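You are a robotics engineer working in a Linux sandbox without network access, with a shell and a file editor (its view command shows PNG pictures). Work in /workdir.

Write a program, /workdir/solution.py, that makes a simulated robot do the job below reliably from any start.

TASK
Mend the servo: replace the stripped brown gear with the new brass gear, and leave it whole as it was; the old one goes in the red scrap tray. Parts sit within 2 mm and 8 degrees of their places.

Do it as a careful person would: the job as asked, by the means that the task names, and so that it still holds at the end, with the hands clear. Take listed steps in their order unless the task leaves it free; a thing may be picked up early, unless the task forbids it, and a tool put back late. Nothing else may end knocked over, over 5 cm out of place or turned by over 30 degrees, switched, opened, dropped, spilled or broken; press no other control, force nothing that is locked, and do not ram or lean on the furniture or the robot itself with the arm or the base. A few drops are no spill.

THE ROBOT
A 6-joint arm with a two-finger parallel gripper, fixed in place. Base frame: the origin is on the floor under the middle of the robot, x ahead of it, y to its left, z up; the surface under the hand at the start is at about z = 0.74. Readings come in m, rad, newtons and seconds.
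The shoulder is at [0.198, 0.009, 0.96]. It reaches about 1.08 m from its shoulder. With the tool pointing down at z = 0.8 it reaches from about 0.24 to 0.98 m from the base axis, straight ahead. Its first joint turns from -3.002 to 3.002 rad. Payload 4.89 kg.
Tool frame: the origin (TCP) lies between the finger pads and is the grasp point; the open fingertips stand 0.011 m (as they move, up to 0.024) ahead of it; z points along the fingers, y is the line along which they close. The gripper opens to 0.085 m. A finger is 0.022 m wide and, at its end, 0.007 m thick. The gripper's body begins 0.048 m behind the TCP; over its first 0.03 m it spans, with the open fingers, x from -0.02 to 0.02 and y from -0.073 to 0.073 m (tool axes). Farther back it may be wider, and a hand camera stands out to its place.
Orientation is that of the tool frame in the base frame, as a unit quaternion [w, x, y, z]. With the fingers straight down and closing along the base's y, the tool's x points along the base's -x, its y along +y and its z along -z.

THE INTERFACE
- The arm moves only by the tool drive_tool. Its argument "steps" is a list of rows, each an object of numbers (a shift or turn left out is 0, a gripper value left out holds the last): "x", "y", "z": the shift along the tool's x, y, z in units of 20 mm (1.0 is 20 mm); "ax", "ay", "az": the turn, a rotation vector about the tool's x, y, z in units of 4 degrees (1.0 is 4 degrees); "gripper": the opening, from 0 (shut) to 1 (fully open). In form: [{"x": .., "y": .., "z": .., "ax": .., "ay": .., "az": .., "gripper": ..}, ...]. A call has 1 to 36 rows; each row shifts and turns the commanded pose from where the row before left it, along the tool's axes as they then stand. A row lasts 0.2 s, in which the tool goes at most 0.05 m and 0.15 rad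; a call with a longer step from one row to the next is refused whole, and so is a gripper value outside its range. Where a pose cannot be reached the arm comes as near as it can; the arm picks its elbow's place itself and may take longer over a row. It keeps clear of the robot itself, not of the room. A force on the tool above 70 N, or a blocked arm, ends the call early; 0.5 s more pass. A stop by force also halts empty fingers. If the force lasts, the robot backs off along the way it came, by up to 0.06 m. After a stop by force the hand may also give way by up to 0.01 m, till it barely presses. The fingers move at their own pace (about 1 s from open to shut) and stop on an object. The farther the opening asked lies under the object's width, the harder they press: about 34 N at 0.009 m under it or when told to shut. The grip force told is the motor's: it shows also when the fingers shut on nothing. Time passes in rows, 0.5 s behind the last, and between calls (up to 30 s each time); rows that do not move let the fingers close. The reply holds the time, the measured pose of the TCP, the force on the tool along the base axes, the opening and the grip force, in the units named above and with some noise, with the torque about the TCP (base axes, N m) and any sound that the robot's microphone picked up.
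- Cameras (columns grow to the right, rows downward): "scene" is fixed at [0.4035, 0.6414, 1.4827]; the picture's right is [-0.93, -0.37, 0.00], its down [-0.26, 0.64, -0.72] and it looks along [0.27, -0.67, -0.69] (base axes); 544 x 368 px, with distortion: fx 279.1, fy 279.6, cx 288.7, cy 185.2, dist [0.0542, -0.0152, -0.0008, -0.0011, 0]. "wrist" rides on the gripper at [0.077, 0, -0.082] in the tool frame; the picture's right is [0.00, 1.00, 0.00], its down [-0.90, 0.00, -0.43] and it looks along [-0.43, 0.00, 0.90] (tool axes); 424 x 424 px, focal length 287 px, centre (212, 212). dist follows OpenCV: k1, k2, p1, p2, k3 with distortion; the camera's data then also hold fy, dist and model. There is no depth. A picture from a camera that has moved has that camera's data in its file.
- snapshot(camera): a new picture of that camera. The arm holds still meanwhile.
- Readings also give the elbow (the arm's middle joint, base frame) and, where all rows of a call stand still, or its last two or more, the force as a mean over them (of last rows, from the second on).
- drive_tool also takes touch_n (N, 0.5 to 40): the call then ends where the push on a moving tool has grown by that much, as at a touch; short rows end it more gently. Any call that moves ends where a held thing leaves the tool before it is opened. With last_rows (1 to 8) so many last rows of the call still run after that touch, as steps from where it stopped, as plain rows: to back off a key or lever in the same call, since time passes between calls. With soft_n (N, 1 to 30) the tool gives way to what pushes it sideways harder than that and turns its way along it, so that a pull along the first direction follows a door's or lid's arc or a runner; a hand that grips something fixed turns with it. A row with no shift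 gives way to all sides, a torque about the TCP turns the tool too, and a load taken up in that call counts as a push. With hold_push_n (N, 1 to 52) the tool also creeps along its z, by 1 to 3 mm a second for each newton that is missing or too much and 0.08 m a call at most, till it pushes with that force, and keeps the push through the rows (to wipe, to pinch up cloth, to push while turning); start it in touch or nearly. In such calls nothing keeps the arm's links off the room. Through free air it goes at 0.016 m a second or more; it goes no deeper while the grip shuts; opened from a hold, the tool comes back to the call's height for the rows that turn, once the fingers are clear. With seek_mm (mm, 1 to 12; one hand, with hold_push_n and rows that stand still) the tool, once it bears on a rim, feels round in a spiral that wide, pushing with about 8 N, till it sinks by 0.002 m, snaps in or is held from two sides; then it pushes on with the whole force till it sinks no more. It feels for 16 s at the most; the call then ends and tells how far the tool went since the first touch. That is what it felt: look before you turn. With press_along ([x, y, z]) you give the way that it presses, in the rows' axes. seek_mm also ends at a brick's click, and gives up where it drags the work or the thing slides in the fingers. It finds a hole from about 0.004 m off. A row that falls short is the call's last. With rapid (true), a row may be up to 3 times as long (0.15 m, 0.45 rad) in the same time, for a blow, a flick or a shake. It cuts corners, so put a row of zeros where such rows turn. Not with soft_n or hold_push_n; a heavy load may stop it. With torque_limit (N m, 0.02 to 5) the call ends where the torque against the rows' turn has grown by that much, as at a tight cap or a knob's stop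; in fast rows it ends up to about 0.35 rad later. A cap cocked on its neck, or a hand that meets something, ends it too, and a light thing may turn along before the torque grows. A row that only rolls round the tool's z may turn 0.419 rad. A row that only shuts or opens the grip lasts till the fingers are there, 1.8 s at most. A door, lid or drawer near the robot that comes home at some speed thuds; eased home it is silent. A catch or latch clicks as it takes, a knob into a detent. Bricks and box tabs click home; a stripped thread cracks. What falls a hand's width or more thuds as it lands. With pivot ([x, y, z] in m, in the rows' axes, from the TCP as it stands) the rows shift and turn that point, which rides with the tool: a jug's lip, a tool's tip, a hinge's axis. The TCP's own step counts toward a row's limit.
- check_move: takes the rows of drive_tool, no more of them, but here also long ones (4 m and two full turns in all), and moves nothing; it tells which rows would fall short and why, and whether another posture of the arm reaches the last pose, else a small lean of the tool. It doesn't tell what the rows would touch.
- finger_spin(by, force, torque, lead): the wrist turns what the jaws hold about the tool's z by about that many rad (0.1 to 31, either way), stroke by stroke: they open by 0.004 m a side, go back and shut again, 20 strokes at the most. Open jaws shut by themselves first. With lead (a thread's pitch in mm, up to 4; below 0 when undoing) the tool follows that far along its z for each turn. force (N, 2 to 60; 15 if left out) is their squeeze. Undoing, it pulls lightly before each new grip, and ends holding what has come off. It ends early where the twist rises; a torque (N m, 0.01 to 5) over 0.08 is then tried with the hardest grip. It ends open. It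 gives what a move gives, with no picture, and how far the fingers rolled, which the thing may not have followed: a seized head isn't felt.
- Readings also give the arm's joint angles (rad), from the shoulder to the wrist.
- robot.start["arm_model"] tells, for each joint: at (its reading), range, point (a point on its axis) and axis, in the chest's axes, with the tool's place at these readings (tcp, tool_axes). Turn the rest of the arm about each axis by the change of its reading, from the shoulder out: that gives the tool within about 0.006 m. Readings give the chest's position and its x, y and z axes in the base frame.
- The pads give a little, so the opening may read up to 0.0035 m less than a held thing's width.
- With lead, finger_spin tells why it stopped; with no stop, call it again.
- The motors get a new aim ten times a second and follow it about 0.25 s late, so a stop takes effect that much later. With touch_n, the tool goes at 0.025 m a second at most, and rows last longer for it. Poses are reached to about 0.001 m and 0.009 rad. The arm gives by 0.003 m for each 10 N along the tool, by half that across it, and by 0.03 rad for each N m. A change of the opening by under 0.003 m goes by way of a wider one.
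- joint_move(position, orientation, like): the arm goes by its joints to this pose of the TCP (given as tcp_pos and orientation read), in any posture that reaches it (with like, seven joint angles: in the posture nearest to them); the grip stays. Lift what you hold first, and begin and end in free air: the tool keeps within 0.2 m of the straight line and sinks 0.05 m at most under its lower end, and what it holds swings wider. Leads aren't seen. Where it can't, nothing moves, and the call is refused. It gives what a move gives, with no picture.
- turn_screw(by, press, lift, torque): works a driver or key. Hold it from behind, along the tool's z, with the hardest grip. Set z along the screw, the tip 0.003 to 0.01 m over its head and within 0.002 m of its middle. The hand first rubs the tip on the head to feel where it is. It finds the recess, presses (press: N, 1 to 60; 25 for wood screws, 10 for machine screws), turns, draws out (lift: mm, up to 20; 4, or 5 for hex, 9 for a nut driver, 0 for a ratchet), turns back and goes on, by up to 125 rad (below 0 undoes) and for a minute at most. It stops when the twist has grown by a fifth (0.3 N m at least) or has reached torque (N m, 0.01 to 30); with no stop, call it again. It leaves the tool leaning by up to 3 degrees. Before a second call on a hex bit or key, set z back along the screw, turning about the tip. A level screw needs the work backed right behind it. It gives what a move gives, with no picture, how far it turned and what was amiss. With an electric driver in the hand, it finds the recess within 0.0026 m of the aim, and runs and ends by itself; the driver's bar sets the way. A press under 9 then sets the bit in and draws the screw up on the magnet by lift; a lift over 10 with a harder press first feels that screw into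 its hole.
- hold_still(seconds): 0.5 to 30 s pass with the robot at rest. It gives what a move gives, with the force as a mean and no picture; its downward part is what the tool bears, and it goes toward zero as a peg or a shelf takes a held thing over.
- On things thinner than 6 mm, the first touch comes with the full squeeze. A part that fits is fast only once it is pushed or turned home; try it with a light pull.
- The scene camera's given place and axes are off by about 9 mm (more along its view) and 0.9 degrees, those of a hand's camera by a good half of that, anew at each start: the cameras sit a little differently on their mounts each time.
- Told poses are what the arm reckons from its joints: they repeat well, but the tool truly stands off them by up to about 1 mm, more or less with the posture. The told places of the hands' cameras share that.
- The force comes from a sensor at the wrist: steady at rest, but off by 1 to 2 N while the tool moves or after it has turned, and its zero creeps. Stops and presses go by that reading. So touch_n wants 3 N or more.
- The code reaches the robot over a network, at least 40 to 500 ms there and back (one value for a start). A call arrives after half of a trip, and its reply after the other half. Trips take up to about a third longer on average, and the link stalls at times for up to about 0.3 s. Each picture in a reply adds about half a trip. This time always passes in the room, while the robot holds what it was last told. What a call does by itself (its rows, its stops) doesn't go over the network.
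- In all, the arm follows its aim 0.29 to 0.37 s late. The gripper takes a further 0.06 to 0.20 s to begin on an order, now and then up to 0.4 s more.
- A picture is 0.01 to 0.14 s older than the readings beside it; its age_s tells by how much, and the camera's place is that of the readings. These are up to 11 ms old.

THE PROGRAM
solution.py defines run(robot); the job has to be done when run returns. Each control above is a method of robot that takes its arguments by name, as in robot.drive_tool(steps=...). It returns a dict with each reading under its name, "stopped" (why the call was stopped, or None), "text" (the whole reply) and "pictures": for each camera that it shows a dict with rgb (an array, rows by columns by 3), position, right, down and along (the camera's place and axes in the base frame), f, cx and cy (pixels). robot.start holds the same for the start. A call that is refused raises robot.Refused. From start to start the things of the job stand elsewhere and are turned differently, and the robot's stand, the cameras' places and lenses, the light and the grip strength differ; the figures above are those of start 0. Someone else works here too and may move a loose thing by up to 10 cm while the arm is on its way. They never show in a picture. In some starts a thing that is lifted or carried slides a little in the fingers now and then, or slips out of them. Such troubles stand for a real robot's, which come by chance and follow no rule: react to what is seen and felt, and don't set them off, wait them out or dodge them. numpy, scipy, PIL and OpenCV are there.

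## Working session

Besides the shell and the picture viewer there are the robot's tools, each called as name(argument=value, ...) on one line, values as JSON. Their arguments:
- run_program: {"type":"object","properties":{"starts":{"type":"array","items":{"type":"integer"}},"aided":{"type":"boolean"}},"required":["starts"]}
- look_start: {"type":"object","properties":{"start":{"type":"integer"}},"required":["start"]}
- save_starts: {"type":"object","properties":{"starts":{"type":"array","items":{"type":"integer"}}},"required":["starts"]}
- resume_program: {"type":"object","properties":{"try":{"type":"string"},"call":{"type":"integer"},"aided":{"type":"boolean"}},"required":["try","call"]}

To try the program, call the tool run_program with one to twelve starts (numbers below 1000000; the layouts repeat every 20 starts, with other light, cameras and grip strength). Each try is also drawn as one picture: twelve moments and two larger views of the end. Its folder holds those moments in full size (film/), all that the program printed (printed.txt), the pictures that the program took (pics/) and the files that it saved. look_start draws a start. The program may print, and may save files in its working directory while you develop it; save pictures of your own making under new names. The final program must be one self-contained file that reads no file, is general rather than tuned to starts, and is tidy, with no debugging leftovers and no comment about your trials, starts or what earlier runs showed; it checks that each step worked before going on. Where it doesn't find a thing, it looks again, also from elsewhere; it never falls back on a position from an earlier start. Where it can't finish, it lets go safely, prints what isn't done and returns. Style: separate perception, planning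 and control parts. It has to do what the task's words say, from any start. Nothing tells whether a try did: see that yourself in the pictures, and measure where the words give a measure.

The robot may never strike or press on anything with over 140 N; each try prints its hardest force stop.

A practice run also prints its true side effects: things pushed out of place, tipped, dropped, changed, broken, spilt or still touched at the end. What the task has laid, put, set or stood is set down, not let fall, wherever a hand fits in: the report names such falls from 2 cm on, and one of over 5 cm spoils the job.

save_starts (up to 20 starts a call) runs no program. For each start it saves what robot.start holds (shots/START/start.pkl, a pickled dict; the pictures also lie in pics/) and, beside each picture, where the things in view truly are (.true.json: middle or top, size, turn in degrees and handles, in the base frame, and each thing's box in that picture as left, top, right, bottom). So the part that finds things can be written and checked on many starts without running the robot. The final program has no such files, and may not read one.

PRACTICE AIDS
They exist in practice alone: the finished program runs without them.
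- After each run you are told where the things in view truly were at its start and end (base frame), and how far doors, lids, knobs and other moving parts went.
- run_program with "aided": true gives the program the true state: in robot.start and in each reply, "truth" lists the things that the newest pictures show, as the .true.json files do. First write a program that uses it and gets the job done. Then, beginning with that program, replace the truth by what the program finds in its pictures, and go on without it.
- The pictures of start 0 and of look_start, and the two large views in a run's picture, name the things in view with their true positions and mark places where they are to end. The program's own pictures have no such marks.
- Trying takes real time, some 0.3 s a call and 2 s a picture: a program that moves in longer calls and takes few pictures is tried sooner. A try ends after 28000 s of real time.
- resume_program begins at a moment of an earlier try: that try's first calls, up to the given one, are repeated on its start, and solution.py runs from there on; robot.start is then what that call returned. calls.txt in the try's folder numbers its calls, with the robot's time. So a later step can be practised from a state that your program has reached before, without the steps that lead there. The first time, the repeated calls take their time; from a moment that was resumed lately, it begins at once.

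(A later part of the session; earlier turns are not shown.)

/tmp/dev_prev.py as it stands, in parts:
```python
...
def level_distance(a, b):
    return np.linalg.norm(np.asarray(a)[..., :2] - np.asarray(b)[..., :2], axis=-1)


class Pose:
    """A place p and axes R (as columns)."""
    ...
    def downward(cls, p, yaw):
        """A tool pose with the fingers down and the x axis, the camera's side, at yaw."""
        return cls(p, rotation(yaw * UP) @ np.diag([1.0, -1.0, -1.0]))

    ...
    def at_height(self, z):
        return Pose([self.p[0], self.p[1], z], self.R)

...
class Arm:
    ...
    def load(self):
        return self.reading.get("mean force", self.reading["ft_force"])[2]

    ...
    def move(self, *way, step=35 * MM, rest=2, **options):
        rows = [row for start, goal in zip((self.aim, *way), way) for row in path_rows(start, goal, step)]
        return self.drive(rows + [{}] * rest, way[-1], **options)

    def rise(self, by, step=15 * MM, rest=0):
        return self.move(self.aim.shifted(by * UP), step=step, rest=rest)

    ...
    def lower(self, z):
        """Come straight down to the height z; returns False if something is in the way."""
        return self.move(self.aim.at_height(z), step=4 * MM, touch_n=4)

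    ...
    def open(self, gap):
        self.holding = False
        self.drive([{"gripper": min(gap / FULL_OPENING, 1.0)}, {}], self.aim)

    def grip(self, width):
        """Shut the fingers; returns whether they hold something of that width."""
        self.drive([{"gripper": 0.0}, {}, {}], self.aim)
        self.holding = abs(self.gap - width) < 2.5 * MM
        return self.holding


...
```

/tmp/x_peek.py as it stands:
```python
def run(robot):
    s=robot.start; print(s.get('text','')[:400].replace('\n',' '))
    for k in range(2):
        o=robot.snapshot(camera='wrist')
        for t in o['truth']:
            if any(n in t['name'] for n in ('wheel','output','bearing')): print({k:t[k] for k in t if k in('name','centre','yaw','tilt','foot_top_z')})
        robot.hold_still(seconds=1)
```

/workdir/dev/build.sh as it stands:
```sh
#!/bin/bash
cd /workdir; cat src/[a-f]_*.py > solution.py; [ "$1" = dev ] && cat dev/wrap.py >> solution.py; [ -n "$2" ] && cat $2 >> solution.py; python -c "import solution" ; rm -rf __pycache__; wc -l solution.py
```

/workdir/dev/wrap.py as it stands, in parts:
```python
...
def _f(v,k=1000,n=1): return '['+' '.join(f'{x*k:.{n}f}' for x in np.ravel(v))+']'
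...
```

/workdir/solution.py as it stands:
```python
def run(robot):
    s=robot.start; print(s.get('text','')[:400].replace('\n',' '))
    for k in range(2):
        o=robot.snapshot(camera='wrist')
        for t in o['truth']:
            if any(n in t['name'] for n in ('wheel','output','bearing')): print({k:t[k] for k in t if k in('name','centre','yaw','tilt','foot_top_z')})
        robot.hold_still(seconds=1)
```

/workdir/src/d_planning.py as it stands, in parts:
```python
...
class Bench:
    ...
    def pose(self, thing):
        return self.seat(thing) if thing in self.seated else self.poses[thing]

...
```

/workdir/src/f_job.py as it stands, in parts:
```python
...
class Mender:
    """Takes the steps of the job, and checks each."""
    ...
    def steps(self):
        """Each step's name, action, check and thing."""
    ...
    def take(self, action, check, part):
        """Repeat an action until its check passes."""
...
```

resume_program(try="066_start929719", call=107, aided=true)

```text
start 929719: the program ran to its end; ended at 198 s after 4 calls; force stops 0; side effects: none; picture: runs/078_start929719/film.png
truly, at the start (base frame, m): servo in its vice middle [0.552, -0.391, 0.779], turned -44.0 degrees; new brass gear middle [0.443, -0.648, 0.746], turned -70.0 degrees; black gear cover middle [0.552, -0.391, 0.808], turned -44.0 degrees; red servo wheel middle [0.541, -0.379, 0.829], turned -44.0 degrees; scrap tray top [0.621, -0.211, 0.744], turned -66.0 degrees
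truly, at the end (base frame, m): servo in its vice middle [0.552, -0.391, 0.779], turned -44.0 degrees; silver second gear middle [0.541, -0.379, 0.803], turned -44.0 degrees; grey output gear middle [0.406, -0.381, 0.748], turned -41.0 degrees; ball bearing middle [0.408, -0.379, 0.75], turned -33.0 degrees; black gear cover middle [0.449, -0.45, 0.754], turned -44.0 degrees; red servo wheel middle [0.479, -0.31, 0.745], turned -44.0 degrees; scrap tray top [0.621, -0.211, 0.744], turned -66.0 degrees; red scrap tray middle [0.621, -0.211, 0.755], turned -66.0 degrees; white servo tray middle [0.626, -0.691, 0.749], turned -96.0 degrees; servo leaflet middle [0.865, -0.455, 0.873], turned -92.0 degrees
clock: 194.1 tcp_pos: [0.4283, -0.3698, 0.8512] orientation: [-0.001, 0.369, 0.929, 0.0] ft_force: [0.6, 0.1, -0.4] mean force: [0.52, 0.02, -0.3] wrist_torque: [-0.02, 0.07, -0.02] finger_gap: 0.022 grasp_force: 0.1 joint angles: [-1.047, 0.295, 0.0, 2.047, 2.34, 1.571, -0.291] elbow: [0.1281, -0.104, 1.3669] joints allow a turn about the tool's z of: [3.316, -2.618] chest position: [0.0001, 0.00
{'name': 'grey output gear', 'centre': [0.406, -0.381, 0.748], 'yaw': -41.0, 'tilt': 112, 'foot_top_z': [0.733, 0.762]}
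{'name': 'ball bearing', 'centre': [0.408, -0.379, 0.75], 'yaw': -33.0, 'tilt': 112, 'foot_top_z': [0.738, 0.762]}
{'name': 'red servo wheel', 'centre': [0.479, -0.31, 0.745], 'yaw': -44.0, 'tilt': 0, 'foot_top_z': [0.74, 0.75]}
{'name': 'grey output gear', 'centre': [0.406, -0.381, 0.748], 'yaw': -41.0, 'tilt': 112, 'foot_top_z': [0.733, 0.762]}
{'name': 'ball bearing', 'centre': [0.408, -0.379, 0.75], 'yaw': -33.0, 'tilt': 112, 'foot_top_z': [0.738, 0.762]}
{'name': 'red servo wheel', 'centre': [0.479, -0.31, 0.745], 'yaw': -44.0, 'tilt': 0, 'foot_top_z': [0.74, 0.75]}
```

View /workdir/runs/066_start941921/film/04_105s.png

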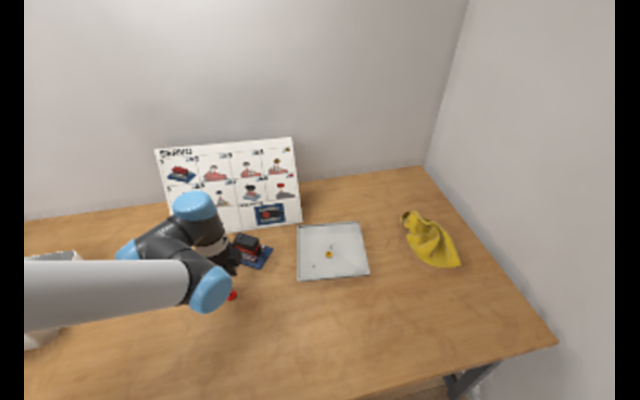

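```bash
cd /workdir && sed -i "s/\[:400\]/[:190]/; s/range(2)/range(1)/" /tmp/x_peek.py && cp /tmp/x_peek.py solution.py
```

```text
(no output)
```

resume_program(try="066_start941921", call=59, aided=true)

```text
start 941921: the program ran to its end; ended at 106 s after 2 calls; force stops 0; side effects: none; picture: runs/079_start941921/film.png
truly, at the start (base frame, m): servo in its vice middle [0.647, -0.359, 0.779], turned -122.0 degrees; new brass gear middle [0.587, -0.605, 0.75], turned -132.0 degrees; black gear cover middle [0.647, -0.359, 0.808], turned -122.0 degrees; red servo wheel middle [0.656, -0.346, 0.829], turned -122.0 degrees; scrap tray top [0.607, -0.182, 0.744], turned -76.0 degrees; red scrap tray middle [0.607, -0.182, 0.755], turned -76.0 degrees; teal junior t-shirt middle [0.616, 0.2, 0.778], its own corners (two of the hem, then the upper outer ends) [[0.609, 0.176, 0.773], [0.641, 0.198, 0.746], [0.557, 0.223, 0.745], [0.712, 0.26, 0.745]], the middle of its top edge [0.631, 0.269, 0.746], 17% lying open; white laundry tub middle [0.61, 0.21, 0.775], turned 0.0 degrees; servo leaflet middle [0.853, -0.336, 0.873], turned -92.0 degrees
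truly, at the end (base frame, m): servo in its vice middle [0.647, -0.359, 0.779], turned -122.0 degrees; new brass gear middle [0.587, -0.605, 0.75], turned -132.0 degrees; black gear cover middle [0.647, -0.359, 0.808], turned -122.0 degrees; red servo wheel middle [0.536, -0.311, 0.745], turned -122.0 degrees; red scrap tray middle [0.607, -0.182, 0.755], turned -76.0 degrees; servo leaflet middle [0.853, -0.336, 0.873], turned -92.0 degrees; white servo tray middle [0.607, -0.617, 0.749], turned -97.0 degrees
clock: 104.2 tcp_pos: [0.5361, -0.31, 0.8001] orientation: [-0.001, 0.805, 0.594, 0.0] ft_force: [-0.4, -0.2, -0.7] wrist_torque: [0.04, -0.05, -0.01] finger_gap: 0.0409 grasp_force: 0.1 joi
{'name': 'red servo wheel', 'centre': [0.536, -0.311, 0.745], 'yaw': -122.0, 'tilt': 0, 'foot_top_z': [0.74, 0.75]}
```

```bash
cd /workdir && grep -o "stopped in row [0-9]*" runs/077_start863113/log.txt | sort | uniq -c; sed -n '1,14p' runs/077_start863113/log.txt | cut -c1-140; for r in runs/066_*; do python - "$r" <<'EOF'
import sys
L=[l.split() for l in open(sys.argv[1]+'/calls.txt')]
snaps=[i for i,l in enumerate(L) if l[3]=='snapshot']
a,b=[(a,b) for a,b in zip(snaps,snaps[1:]) if b-a>12][0]
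print(sys.argv[1][-6:],[round(float(L[i][1])-float(L[i-1][1]),1) for i in range(b-12,b)])
EOF
done
```

```text
      4 stopped in row 14
     40 stopped in row 15
     15 stopped in row 16
      1 stopped in row 17
103.9 n2 [527.2 -250.1 764.2]@80.2/0.0 F[-0.3 0.1 -0.3] g40.8  
105.6 n5 [526.7 -249.7 799.3]@80.2/0.0 F[0.0 0.2 -1.2] g40.8  
  108.5 n11t [527.1 -249.9 764.8]@80.2/0.0 F[0.1 -0.3 0.5] g40.8  
= lower(0.7648) -> True
  110.2 n3 [527.1 -249.9 764.8]@80.2/0.0 F[0.1 -0.2 0.7] g28.8  
= grip(0.0290) -> True
112.2 n6 [526.9 -249.6 775.4]@80.2/0.0 F[-0.3 -0.4 0.1] g28.8   |servo [528 -250 756]@-115.0/0
  115.8 n26t [527.2 -250.0 764.9]@80.2/0.0 F[0.2 0.2 1.1] g28.8 stopped in row 16: TOUCH  |servo [528 -250 745]@-115.0/0
  117.2 n3 [527.2 -250.0 764.8]@80.2/0.0 F[-0.3 0.5 3.4] g28.8  
  118.1 n1 [527.2 -250.0 764.9]@80.2/0.0 F[0.2 0.3 0.9] g28.8  
= press(0.7542, 2) -> 0.7648
119.6 n2 [527.2 -250.0 764.9]@80.2/0.0 F[0.3 0.2 0.8] g40.8  
121.3 n5 [526.7 -249.6 799.3]@80.2/0.0 F[0.6 0.3 0.2] g40.8  
  124.2 n11t [527.3 -249.8 764.4]@80.2/0.0 F[-0.2 0.1 0.5] g40.8  
852012 [1.6, 1.5, 1.0, 2.6, 2.5, 3.6, 1.2, 0.9, 1.4, 1.6, 1.5, 3.2]
863113 [1.5, 1.2, 2.7, 2.5, 4.0, 1.3, 1.3, 0.9, 1.3, 1.7, 1.5, 3.4]
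874214 [2.1, 1.8, 1.3, 2.8, 2.7, 4.1, 1.6, 1.1, 1.7, 2.0, 1.7, 3.6]
885315 [1.9, 1.6, 1.3, 2.6, 2.7, 3.6, 1.5, 1.0, 1.7, 1.8, 1.7, 3.5]
896416 [2.2, 1.8, 1.4, 3.1, 2.8, 4.0, 1.7, 1.2, 1.6, 2.1, 1.9, 3.6]
907517 [2.1, 1.6, 1.2, 2.6, 2.6, 3.8, 1.4, 1.0, 1.6, 1.8, 1.7, 3.4]
918618 [2.3, 1.9, 1.4, 3.0, 2.9, 4.2, 1.7, 1.3, 1.9, 2.0, 1.8, 3.7]
929719 [4.2, 2.4, 2.2, 6.0, 1.4, 1.5, 1.4, 1.3, 1.0, 1.2, 2.6, 1.8]
930820 [1.8, 1.5, 1.2, 2.6, 2.6, 3.6, 1.4, 1.0, 1.6, 1.7, 1.6, 3.4]
941921 [2.0, 1.5, 1.2, 2.8, 2.6, 4.0, 1.4, 0.9, 1.6, 1.8, 1.5, 3.4]
952022 [1.7, 1.3, 2.8, 2.7, 4.1, 1.5, 1.6, 1.1, 1.8, 1.9, 1.7, 3.6]
963123 [1.9, 1.5, 1.1, 2.7, 2.5, 3.5, 1.3, 1.0, 1.5, 1.9, 1.5, 3.3]
```

```bash
cd /workdir && cat > /tmp/x_flip.py <<'EOF'

def _run(robot):
    arm=Arm(robot); arm.aim=Pose.downward(arm.pose.p,arm.pose.yaw); z=arm.pose.p[2]-35*MM
    def W(): return [t for t in _T.values() if 'wheel' in t['name']][0]
    def w(): t=W(); return f"{_f(t['centre'],n=0)}/{t['tilt']}"
    arm.lower(z+10*MM)
    for tn in (3,4,4,5,5,6,6,7,7,8,8,10,10,14,14):
        arm.move(arm.aim.at_height(z-10*MM), step=0.8 * MM, rest=0, touch_n=tn); row=arm.reading['stopped'][15:17]
        a=f"{tn} row {row} z{arm.pose.p[2]*1000:.1f} F{arm.load:.1f} {w()}"
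        arm.rise(-MM,rest=2); a+=f" z{arm.pose.p[2]*1000:.1f} F{arm.load:.1f}"; arm.move(arm.aim.at_height(arm.pose.p[2]),rest=0); a+=f" F{arm.load:.1f} {w()}"
        arm.open(41*MM); a+=' open '+w(); arm.rise(HOVER,10*MM,rest=1); t=W(); print(a,w())
        if t['tilt']>5 or level_distance(t['centre'],arm.pose.p)>4*MM: break
        arm.lower(z+0.3*MM); arm.grip(29*MM); arm.rise(10*MM,3*MM,rest=2)
EOF
dev/build.sh dev /tmp/x_flip.py
```

```text
1473 solution.py
```

resume_program(try="066_start941921", call=53, aided=true)

```text
start 941921: the program ran to its end; ended at 344 s after 121 calls; force stops 0; side effects: servo horn is still touched; picture: runs/080_start941921/film.png
truly, at the start (base frame, m): servo in its vice middle [0.647, -0.359, 0.779], turned -122.0 degrees; new brass gear middle [0.587, -0.605, 0.75], turned -132.0 degrees; black gear cover middle [0.647, -0.359, 0.808], turned -122.0 degrees; red servo wheel middle [0.656, -0.346, 0.829], turned -122.0 degrees; scrap tray top [0.607, -0.182, 0.744], turned -76.0 degrees; red scrap tray middle [0.607, -0.182, 0.755], turned -76.0 degrees; teal junior t-shirt middle [0.616, 0.2, 0.778], its own corners (two of the hem, then the upper outer ends) [[0.609, 0.176, 0.773], [0.641, 0.198, 0.746], [0.557, 0.223, 0.745], [0.712, 0.26, 0.745]], the middle of its top edge [0.631, 0.269, 0.746], 17% lying open; white laundry tub middle [0.61, 0.21, 0.775], turned 0.0 degrees; servo leaflet middle [0.853, -0.336, 0.873], turned -92.0 degrees
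truly, at the end (base frame, m): servo in its vice middle [0.647, -0.359, 0.779], turned -122.0 degrees; new brass gear middle [0.587, -0.605, 0.75], turned -132.0 degrees; black gear cover middle [0.647, -0.359, 0.808], turned -122.0 degrees; red servo wheel middle [0.536, -0.31, 0.755], turned -122.0 degrees; red scrap tray middle [0.607, -0.182, 0.755], turned -76.0 degrees; servo leaflet middle [0.853, -0.336, 0.873], turned -92.0 degrees; white servo tray middle [0.607, -0.617, 0.749], turned -97.0 degrees
3 row 15 z764.6 F0.1 [536 -311 745]/0 z764.6 F2.5 F0.4 [536 -311 745]/0 open [536 -311 745]/0 [536 -311 745]/0
4 row 15 z766.0 F0.8 [536 -311 745]/0 z766.0 F2.9 F0.7 [536 -311 745]/0 open [536 -311 745]/0 [536 -311 745]/0
4 row 15 z765.1 F0.9 [536 -311 745]/0 z765.1 F3.2 F1.1 [536 -311 745]/0 open [535 -311 745]/0 [535 -311 745]/0
5 row 16 z765.3 F1.7 [535 -311 745]/1 z765.3 F3.8 F1.3 [535 -311 745]/1 open [535 -311 745]/0 [535 -311 745]/0
5 row 16 z765.6 F0.7 [536 -311 745]/0 z765.6 F3.3 F0.7 [536 -311 745]/0 open [536 -311 745]/0 [536 -311 745]/0
6 row 18 z765.4 F0.8 [536 -311 745]/0 z765.4 F3.0 F0.6 [536 -311 745]/0 open [536 -311 745]/0 [536 -311 745]/0
6 row 17 z765.3 F1.3 [536 -310 745]/0 z765.3 F3.3 F1.2 [536 -310 745]/0 open [536 -310 745]/0 [536 -310 745]/0
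7 row 18 z765.4 F1.3 [536 -310 745]/1 z765.3 F3.1 F0.4 [536 -310 745]/1 open [536 -310 745]/0 [536 -310 745]/0
7 row 18 z765.7 F0.9 [536 -311 745]/0 z765.7 F3.0 F0.8 [536 -311 745]/0 open [536 -311 745]/0 [536 -311 745]/0
8 row 18 z764.7 F0.7 [536 -311 745]/0 z764.7 F2.9 F0.6 [536 -311 745]/0 open [536 -311 745]/0 [536 -311 745]/0
8 row 19 z765.6 F0.9 [536 -310 745]/0 z765.6 F3.0 F0.7 [536 -310 745]/0 open [536 -310 745]/0 [536 -310 745]/0
10 row 19 z765.2 F0.7 [536 -310 745]/0 z765.2 F2.9 F0.6 [536 -310 745]/0 open [535 -310 745]/0 [535 -310 745]/0
10 row 19 z765.1 F0.8 [536 -310 745]/1 z765.1 F2.7 F0.5 [536 -310 745]/1 open [536 -310 745]/0 [536 -310 745]/0
14 row 21 z765.2 F1.6 [536 -310 745]/0 z765.1 F3.5 F1.4 [536 -310 745]/0 open [536 -310 745]/0 [536 -310 745]/0
14 row 21 z764.9 F0.9 [536 -310 745]/0 z764.9 F3.1 F1.0 [536 -310 745]/0 open [536 -310 745]/0 [536 -310 745]/0
TRUTH ['wheel[33.3 -120.1 -74.0]@0/0', 'brass[239.5 79.5 -58.0]@-10/0', '?']; 0 pics cpu 0;
```

```bash
cd /workdir && cat > /tmp/x_two.py <<'EOF'

def _run(robot):
    m=Mender(robot)
    for s in m.steps()[:2]: m.take(*s[1:])
    print([t for t in _T.values() if 'wheel' in t['name']][0]['tilt'])
EOF
dev/build.sh dev /tmp/x_two.py; python - <<'EOF'
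import json
for r,ns in (('863113',(81,84)),('941921',(78,81))):
    for n in ns:
        j=json.load(open(f'/workdir/runs/066_start{r}/pics/{n:03d}_wrist.json')); print(r,n,{k:j[k] for k in j if k in('position','along','age_s','clock')})
EOF
```

```text
1465 solution.py
863113 81 {'position': [0.468, -0.2006, 0.9656], 'along': [0.3295, -0.2746, -0.9034], 'age_s': 0.111}
863113 84 {'position': [0.5335, -0.1751, 0.8809], 'along': [-0.1538, -0.4033, -0.902], 'age_s': 0.119}
941921 78 {'position': [0.4833, -0.2549, 0.9672], 'along': [0.2904, -0.3139, -0.904], 'age_s': 0.032}
941921 81 {'position': [0.5566, -0.2391, 0.8823], 'along': [-0.2293, -0.3613, -0.9038], 'age_s': 0.037}
```

run_program(starts=[863113,941921], aided=true)

```text
start 863113: the program ran to its end; ended at 112 s after 65 calls; force stops 0; side effects: none; picture: runs/081_start863113/film.png
truly, at the start (base frame, m): servo in its vice middle [0.634, -0.299, 0.779], turned -115.0 degrees; grey output gear middle [0.64, -0.285, 0.819], turned -115.0 degrees; black gear cover middle [0.634, -0.299, 0.808], turned -115.0 degrees; red servo wheel middle [0.64, -0.285, 0.829], turned -115.0 degrees; scrap tray top [0.625, -0.132, 0.744], turned -113.0 degrees; red scrap tray middle [0.625, -0.132, 0.755], turned -113.0 degrees; servo leaflet middle [0.856, -0.245, 0.873], turned -89.0 degrees; white servo tray middle [0.621, -0.581, 0.749], turned -95.0 degrees
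truly, at the end (base frame, m): servo in its vice middle [0.634, -0.299, 0.779], turned -115.0 degrees; black gear cover middle [0.634, -0.299, 0.808], turned -115.0 degrees; red servo wheel middle [0.517, -0.27, 0.745], turned -115.0 degrees; scrap tray top [0.625, -0.132, 0.744], turned -113.0 degrees; red scrap tray middle [0.625, -0.132, 0.755], turned -113.0 degrees; white servo tray middle [0.621, -0.581, 0.749], turned -95.0 degrees; servo leaflet middle [0.856, -0.245, 0.873], turned -89.0 degrees
0
TRUTH ['wheel[39.2 -118.3 -84.0]@0/0', 'brass[295.3 48.7 -58.0]@89/0', '?']; 20 pics cpu 7;

start 941921: the program ran to its end; ended at 112 s after 63 calls; force stops 0; side effects: none; picture: runs/081_start941921/film.png
truly, at the start (base frame, m): servo in its vice middle [0.647, -0.359, 0.779], turned -122.0 degrees; new brass gear middle [0.587, -0.605, 0.75], turned -132.0 degrees; black gear cover middle [0.647, -0.359, 0.808], turned -122.0 degrees; red servo wheel middle [0.656, -0.346, 0.829], turned -122.0 degrees; scrap tray top [0.607, -0.182, 0.744], turned -76.0 degrees; red scrap tray middle [0.607, -0.182, 0.755], turned -76.0 degrees; teal junior t-shirt middle [0.616, 0.2, 0.778], its own corners (two of the hem, then the upper outer ends) [[0.609, 0.176, 0.773], [0.641, 0.198, 0.746], [0.557, 0.223, 0.745], [0.712, 0.26, 0.745]], the middle of its top edge [0.631, 0.269, 0.746], 17% lying open; white laundry tub middle [0.61, 0.21, 0.775], turned 0.0 degrees; servo leaflet middle [0.853, -0.336, 0.873], turned -92.0 degrees
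truly, at the end (base frame, m): servo in its vice middle [0.647, -0.359, 0.779], turned -122.0 degrees; new brass gear middle [0.587, -0.605, 0.75], turned -132.0 degrees; black gear cover middle [0.647, -0.359, 0.808], turned -122.0 degrees; red servo wheel middle [0.546, -0.422, 0.745], turned -122.0 degrees; white servo tray middle [0.607, -0.617, 0.749], turned -97.0 degrees; servo leaflet middle [0.853, -0.336, 0.873], turned -92.0 degrees
0
TRUTH ['wheel[122.9 -52.3 -84.0]@0/0', 'brass[239.5 79.5 -58.0]@-10/0', '?']; 20 pics cpu 7;
```

```bash
cd /workdir; ls; ls dev; wc -l src/*.py; cat dev/build.sh; cat src/a_geometry.py src/b_things.py
```

```text
dev
pics
runs
shots
solution.py
src
start0
base.py
build.sh
cal.pkl
cal.py
calls.py
collect.py
cov.py
ed.py
exp.py
final_v1.py
final_v2.py
final_v3.py
final_v4.py
final_v5.py
final_v6.py
final_v7.py
finds.py
heights.py
held.py
last_dev.py
lib.py
lie.py
m_scene0.png
m_scene10.png
m_wrist0.png
mont.py
pairs.py
rank.py
scores.py
sheet.py
show.py
state.py
stats.py
t1.py
t2.py
t3.py
t4.py
t5.py
v.png
v2.png
vis.py
weak.py
wrap.py
  184 src/a_geometry.py
  134 src/b_things.py
  317 src/c_perception.py
  144 src/d_planning.py
  137 src/e_control.py
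  442 src/f_job.py
 1358 total
#!/bin/bash
cd /workdir; cat src/[a-f]_*.py > solution.py; [ "$1" = dev ] && cat dev/wrap.py >> solution.py; [ -n "$2" ] && cat $2 >> solution.py; python -c "import solution" ; rm -rf __pycache__; wc -l solution.py
"""Mend the servo: swap its stripped gear for the new brass one and close it up again.

Wheel, cover and output gear (with the bearing left on it) are laid on the table, the worn
gear goes into the scrap tray, and the new gear and the other parts are fitted in reverse order.

Sections: geometry, the things of the job, perception, planning, control, the job.
Lengths are in metres, except in the descriptions of shapes, which are in millimetres.
"""
from collections import Counter
from contextlib import suppress
from dataclasses import dataclass, replace
from functools import cached_property
from itertools import chain

import cv2
import numpy as np
from scipy.optimize import least_squares
from scipy.spatial.transform import Rotation

# ======================================================================================
# Geometry
# ======================================================================================

MM = 1e-3
DEG = np.pi / 180
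UP = np.array([0.0, 0.0, 1.0])


def rotation(vector):
    return Rotation.from_rotvec(vector).as_matrix()


def rotation_vector(matrix):
    return Rotation.from_matrix(matrix).as_rotvec()


def wrap(angle, period=2 * np.pi):
    return (angle + period / 2) % period - period / 2


def heading(angle):
    """Level unit vector(s) at the given angle(s) from the x axis."""
    return np.stack([np.cos(angle), np.sin(angle), np.zeros_like(angle)], -1)


def level_distance(a, b):
    return np.linalg.norm(np.asarray(a)[..., :2] - np.asarray(b)[..., :2], axis=-1)


class Pose:
    """A place p and axes R (as columns)."""

    def __init__(self, p=(0, 0, 0), R=np.eye(3)):
        self.p, self.R = np.array(p, float), np.array(R, float)

    @classmethod
    def upright(cls, p, yaw=0.0):
        return cls(p, rotation(yaw * UP))

    @classmethod
    def downward(cls, p, yaw):
        """A tool pose with the fingers down and the x axis, the camera's side, at yaw."""
        return cls(p, rotation(yaw * UP) @ np.diag([1.0, -1.0, -1.0]))

    def __matmul__(self, other):
        return Pose(self.outer(other.p), self.R @ other.R)

    def inverse(self):
        return Pose(-self.p @ self.R, self.R.T)

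    def outer(self, points):
        return np.asarray(points) @ self.R.T + self.p

    def inner(self, points):
        return (np.asarray(points) - self.p) @ self.R

    def shifted(self, shift):
        return Pose(self.p + shift, self.R)

    def at_height(self, z):
        return Pose([self.p[0], self.p[1], z], self.R)

    def turned(self, vector, about=None):
        about = self.p if about is None else about
        turn = rotation(vector)
        return Pose(about + turn @ (self.p - about), turn @ self.R)

    @property
    def yaw(self):
        return np.arctan2(self.R[1, 0], self.R[0, 0])


class Box:
    def __init__(self, x, y, z):
        self.low, self.high = np.sort(np.array([x, y, z], float)).T * MM

    def distance(self, points):
        """How far points lie outside, negative within."""
        return np.maximum(self.low - points, points - self.high).max(-1)

    def points(self, spacing=6 * MM):
        axes = [np.linspace(a, b, int((b - a) / spacing) + 2) for a, b in zip(self.low, self.high)]
        return np.stack(np.meshgrid(*axes), -1).reshape(-1, 3)


class Cylinder:
    def __init__(self, radius, z):
        self.radius, self.z = radius * MM, np.array(z) * MM

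    def distance(self, points):
        radial = np.hypot(points[..., 0], points[..., 1]) - self.radius
        return np.maximum(radial, np.maximum(self.z[0] - points[..., 2], points[..., 2] - self.z[1]))

    def points(self):
        rim = self.radius * heading(np.arange(0, 360, 15) * DEG)
        return np.concatenate([rim + z * UP for z in self.z])


# Which colour mix is stronger inside an outline than outside it; ANY takes any contrast.
ANY, DARK, RED, BLUE = (0, 0, 0), (-0.8, -0.2, 0), (0.8, -1.6, 0.8), (-0.8, 0, 0.8)
NAVY, NOT_NAVY = (-1.2, 0, 0.7), (1.2, 0, -0.7)
# An outline shows always, or only where the wall that it bounds faces to or from the camera.
ALWAYS, NEAR_SIDE, FAR_SIDE = 0, 1, -1


@dataclass
class Outline:
    """Points on an edge of a thing, with their outward directions."""
    points: np.ndarray
    outward: np.ndarray
    size: float             # half the width of what it bounds
    colour: tuple
    side: int = ALWAYS
    blur: float = 0.5       # how sharply it shows, in pixels
    share: float = 1.0      # how much it counts among the thing's outlines


def circles(radius, z, colour, centres=((0, 0, 0),), size=None, **style):
    outward = heading(np.linspace(0, 2 * np.pi, int(8 + 3 * radius) // 2 * 2, endpoint=False))
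    points = np.concatenate([centre + radius * outward + z * UP for centre in centres])
    return Outline(points * MM, np.tile(outward, (len(centres), 1)), (size or radius) * MM, colour, **style)


def rectangle(length, width, z, colour, **style):
    points, outward = [], []
    for quarter, (reach, span) in enumerate([(length, width), (width, length)] * 2):
        out, along = heading(quarter * np.pi / 2), heading((quarter + 1) * np.pi / 2)
        for step in np.linspace(-0.44, 0.44, 20):
            points.append(out * reach / 2 + along * span * step + z * UP)
            outward.append(out)
    return Outline(np.array(points) * MM, np.array(outward), width / 2 * MM, colour, **style)


class Shape:
    """A thing's solids and the outlines by which it is seen, placed by `lie`. Its origin is amid its foot."""

    def __init__(self, solids, outlines=(), period=0.0, lie=Pose()):
        self.solids, self.period, self.lie = solids, period, lie
        if outlines:
            counts = [len(o.points) for o in outlines]
            self.points = lie.outer(np.concatenate([o.points for o in outlines]))
            self.outward = np.concatenate([o.outward for o in outlines]) @ lie.R.T
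            self.colour = np.repeat([o.colour for o in outlines], counts, 0).astype(np.float32)
            self.size = np.repeat([o.size for o in outlines], counts)
            self.side = np.repeat([o.side for o in outlines], counts)
            self.blur = np.repeat([o.blur for o in outlines], counts)
            self.share = np.repeat([o.share / n for o, n in zip(outlines, counts)], counts)
            self.radius = np.hypot(*self.points.T[:2]).max()
            self.middle = self.points[:, 2].mean() * UP

    def distance(self, points):
        points = self.lie.inner(points)
        return np.min([solid.distance(points) for solid in self.solids], 0)

    def body(self):
        return self.lie.outer(np.concatenate([solid.points() for solid in self.solids]))


def like_turned(pose, shape, yaw):
    """Of the poses in which a shape looks the same, the one whose yaw is nearest to the given one."""
    turn = wrap(yaw - pose.yaw)
    return pose.turned((turn - (wrap(turn, shape.period) if shape.period else 0)) * UP)


# ======================================================================================
# The things of the job
# ======================================================================================

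NOMINAL_TABLE_Z = 0.74
FULL_OPENING = 0.085


def fingertip_reach(gap):
    """How far the fingertips stand ahead of the TCP at an opening."""
    return np.interp(gap / MM, [0, 10, 22, 34, 45, 60, 85], [24.2, 24.5, 24.3, 23.5, 22, 19.1, 10.9]) * MM


def hand_shape(gap):
    """Fingers, linkage, body and camera in the tool frame."""
    half, tip = gap / 2 / MM, fingertip_reach(gap) / MM
    solids = [Box((-40, 40), (-45, 45), (-140, -78)), Box((-20, 20), (-73, 73), (-78, -48))]
    for side in (-1, 1):
        solids += [Box((-11.5, 11.5), (side * half, side * (half + 8)), (tip - 18, tip)),
                   Box((-12, 12), (side * half, side * (half + 17)), (tip - 38, tip - 18)),
                   Box((-20, 20), (side * (half - 2), side * (0.6 * half + 48)), (-48, tip - 38))]
    return Shape(solids)


CAMERA_BODY = Box((40, 105), (-35, 35), (-125, -68))

PLATE_OUTLINE = rectangle(119.9, 83.9, 11.6, BLUE)
VICE_SOLIDS = [Box((-59, 59), (-41, 41), (0, 11.5)), Box((-41, 41), (-31, 31), (0, 30)),
               Box((-43, 43), (-15, 15), (0, 51)), Box((-33, 33), (-16, 16), (0, 52.5)),
               Box((-29, 14), (-12, 12), (54, 62))]
OUTPUT_X, MIDDLE_X = -16.0, 0.9

OPEN_SERVO = Shape(VICE_SOLIDS + [Box((-29, 14), (-12, 12), (54, 67)), Box((-19, 3), (-3, 3), (54, 78))],
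                   [PLATE_OUTLINE, rectangle(67.5, 33.5, 53.1, RED, side=FAR_SIDE)], 2 * np.pi)
MIDDLE_PIN = Shape([Box((MIDDLE_X - 2.5, MIDDLE_X + 2.5), (-2.5, 2.5), (72, 78))])
CLOSED_SERVO = Shape(VICE_SOLIDS + [Box((-34, 34), (-17, 17), (54, 81))], [PLATE_OUTLINE], np.pi)
SCRAP_TRAY = Shape([Box((-58, 58), (y, y + 2), (0, 29)) for y in (-48, 46)]
                   + [Box((x, x + 2), (-48, 48), (0, 29)) for x in (-58, 56)],
                   [rectangle(120, 100, 30, RED, side=FAR_SIDE, blur=1.5),
                    rectangle(118, 98, 0, RED, side=NEAR_SIDE, blur=2)], np.pi)
TRAY_INSIDE = Box((-50, 50), (-40, 40), (-10, 20))
TRAY_FLOOR, WHEEL_HEIGHT = 4 * MM, 10 * MM

WHEEL = Shape([Cylinder(14, (4.5, 8.8)), Cylinder(7, (0, 4.5))],
              [circles(0.9, 10, DARK, 11.5 * heading(np.arange(8) * 45 * DEG), share=2),
               circles(15, 9.1, RED, side=FAR_SIDE, blur=1), circles(14.5, 3.4, RED, side=NEAR_SIDE, blur=2)],
              45 * DEG)
COVER = Shape([Box((-33.5, 33.5), (-16.5, 16.5), (0, 27))],
              [rectangle(67.7, 33.7, 27.5, ANY, side=FAR_SIDE), rectangle(68.4, 34.4, 1, ANY, side=NEAR_SIDE)],
              np.pi)
OUTPUT_GEAR = Shape([Cylinder(11, (0, 5.2)), Cylinder(9, (6, 10.2)), Cylinder(5, (11, 16)), Cylinder(4, (16, 23.6))],
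                    [circles(1.0, 23.9, DARK, blur=0.3),
                     circles(8.25, 10.6, NAVY, size=1.2), circles(6.3, 10.4, NOT_NAVY, size=1.2, share=0.5),
                     circles(12.3, 5.4, ANY, side=FAR_SIDE, blur=2), circles(12.3, 0, ANY, side=NEAR_SIDE, blur=2)])
GEAR = Shape([Cylinder(11, (0, 2.8)), Cylinder(4.5, (2.8, 11.6))],
             [circles(1.45, 11.9, ANY, blur=0.3, share=0.7),
              circles(12.3, 3, ANY, side=FAR_SIDE, blur=1.5), circles(12.3, 0.2, ANY, side=NEAR_SIDE, blur=1.5)])
GEAR_BACK = [circles(1.45, 0, ANY, blur=0.3, share=0.7),
             circles(12.3, 0, ANY, side=FAR_SIDE, blur=1.5), circles(12.3, 2.8, ANY, side=NEAR_SIDE, blur=1.5)]
GEAR_ON_PINION = Shape(GEAR.solids, GEAR_BACK, 0.0, Pose(12 * MM * UP, rotation([0, 180 * DEG, 0])))
GEAR_ON_RIM = Shape(GEAR.solids, GEAR_BACK, 2 * np.pi, Pose(11.35 * MM * UP, rotation([0, 130 * DEG, 0])))


def blueness(r, g, b):
    return np.log(b / np.maximum(r, g)).clip(0)


def redness(r, g, b):
    return (r - 2 * g + np.minimum(r, b)).clip(0) / (r + g + b)


def yellowness(r, g, b):
    return 3 * (2 * g - r - b) / (r + g + b)


def darkness(r, g, b):
    return -np.log(r + 0.5 * g)


def greyness(r, g, b):
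    return np.log(b) - 1.4 * np.log(r)


@dataclass(eq=False)
class Thing:
    name: str
    shape: Shape
    tint: callable          # the colour measure by which it stands out from what is around it


@dataclass(eq=False)
class Part(Thing):
    seat: tuple             # where its foot belongs on the servo (mm)
    tips: tuple             # where the fingertips go, from its foot (mm)
    width: float            # between the fingers there
    entry: float            # how high over its seat it first meets the servo
    clear: float            # how high over its seat it is free to move sideways
    slack: float            # how far off its seat's height it may appear and still be home
    push: float = 3.5       # the force that takes it home (N)
    grip_turn: float = 0.0  # of the fingers about its axis
    turns: tuple = (0,)     # further turns that give as good a grip when it lies loose (degrees)
    leans: tuple = ()       # of the hand before and after turning it over, if it has tumbled


ALL_ROUND = (0, 45, -45, 90, -90, 135, -135, 180)
SERVO = Thing("servo", CLOSED_SERVO, blueness)
TRAY = Thing("scrap tray", SCRAP_TRAY, redness)
RED_WHEEL = Part("wheel", WHEEL, redness, seat=(OUTPUT_X, 0, 84), tips=(0, 0, 1.3), width=29 * MM,
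                 entry=7 * MM, clear=7 * MM, slack=1.3 * MM, push=5.5, grip_turn=15 * DEG, turns=ALL_ROUND[:5])
BLACK_COVER = Part("cover", COVER, darkness, seat=(0, 0, 54), tips=(0, 0, 5), width=34 * MM,
                   entry=13 * MM, clear=37 * MM, slack=1.3 * MM, push=5.5)
GREY_GEAR = Part("output gear", OUTPUT_GEAR, greyness, seat=(OUTPUT_X, 0, 67), tips=(0, 0, 12), width=9.6 * MM,
                 entry=11 * MM, clear=11 * MM, slack=3 * MM, turns=ALL_ROUND)
BROWN_GEAR = Part("brown gear", GEAR, darkness, seat=(MIDDLE_X, 0, 62), tips=(2, 0, 5), width=8.4 * MM,
                  entry=16 * MM, clear=16 * MM, slack=4.5 * MM, turns=ALL_ROUND)
BRASS_GEAR = replace(BROWN_GEAR, name="brass gear", tint=yellowness)


def lies(part):
    """A part on its foot and, for a small gear, as it may lie after a fall, to be gripped across its disc."""
    if part.shape is not GEAR:
        return [part]
    tumbled = replace(part, tips=(-5, 0, 5.3), width=23 * MM, leans=(45 * DEG, -25 * DEG))
    return [part, replace(tumbled, shape=GEAR_ON_RIM, turns=(0, 180)), replace(tumbled, shape=GEAR_ON_PINION)]


def holds(lie):
    """Ways to grip a part. A gear on its rim can also be pinched by its faces, or be swung round by a grip aslant."""
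    if lie.shape is not GEAR_ON_RIM:
        return [lie]
    pinch = replace(lie, tips=(2, 0, 2.5), width=13 * MM, grip_turn=90 * DEG, turns=(0,), leans=(0, 8 * DEG))
    return [lie, pinch, replace(pinch, grip_turn=-90 * DEG), replace(lie, turns=ALL_ROUND, leans=(0, 0))]
```

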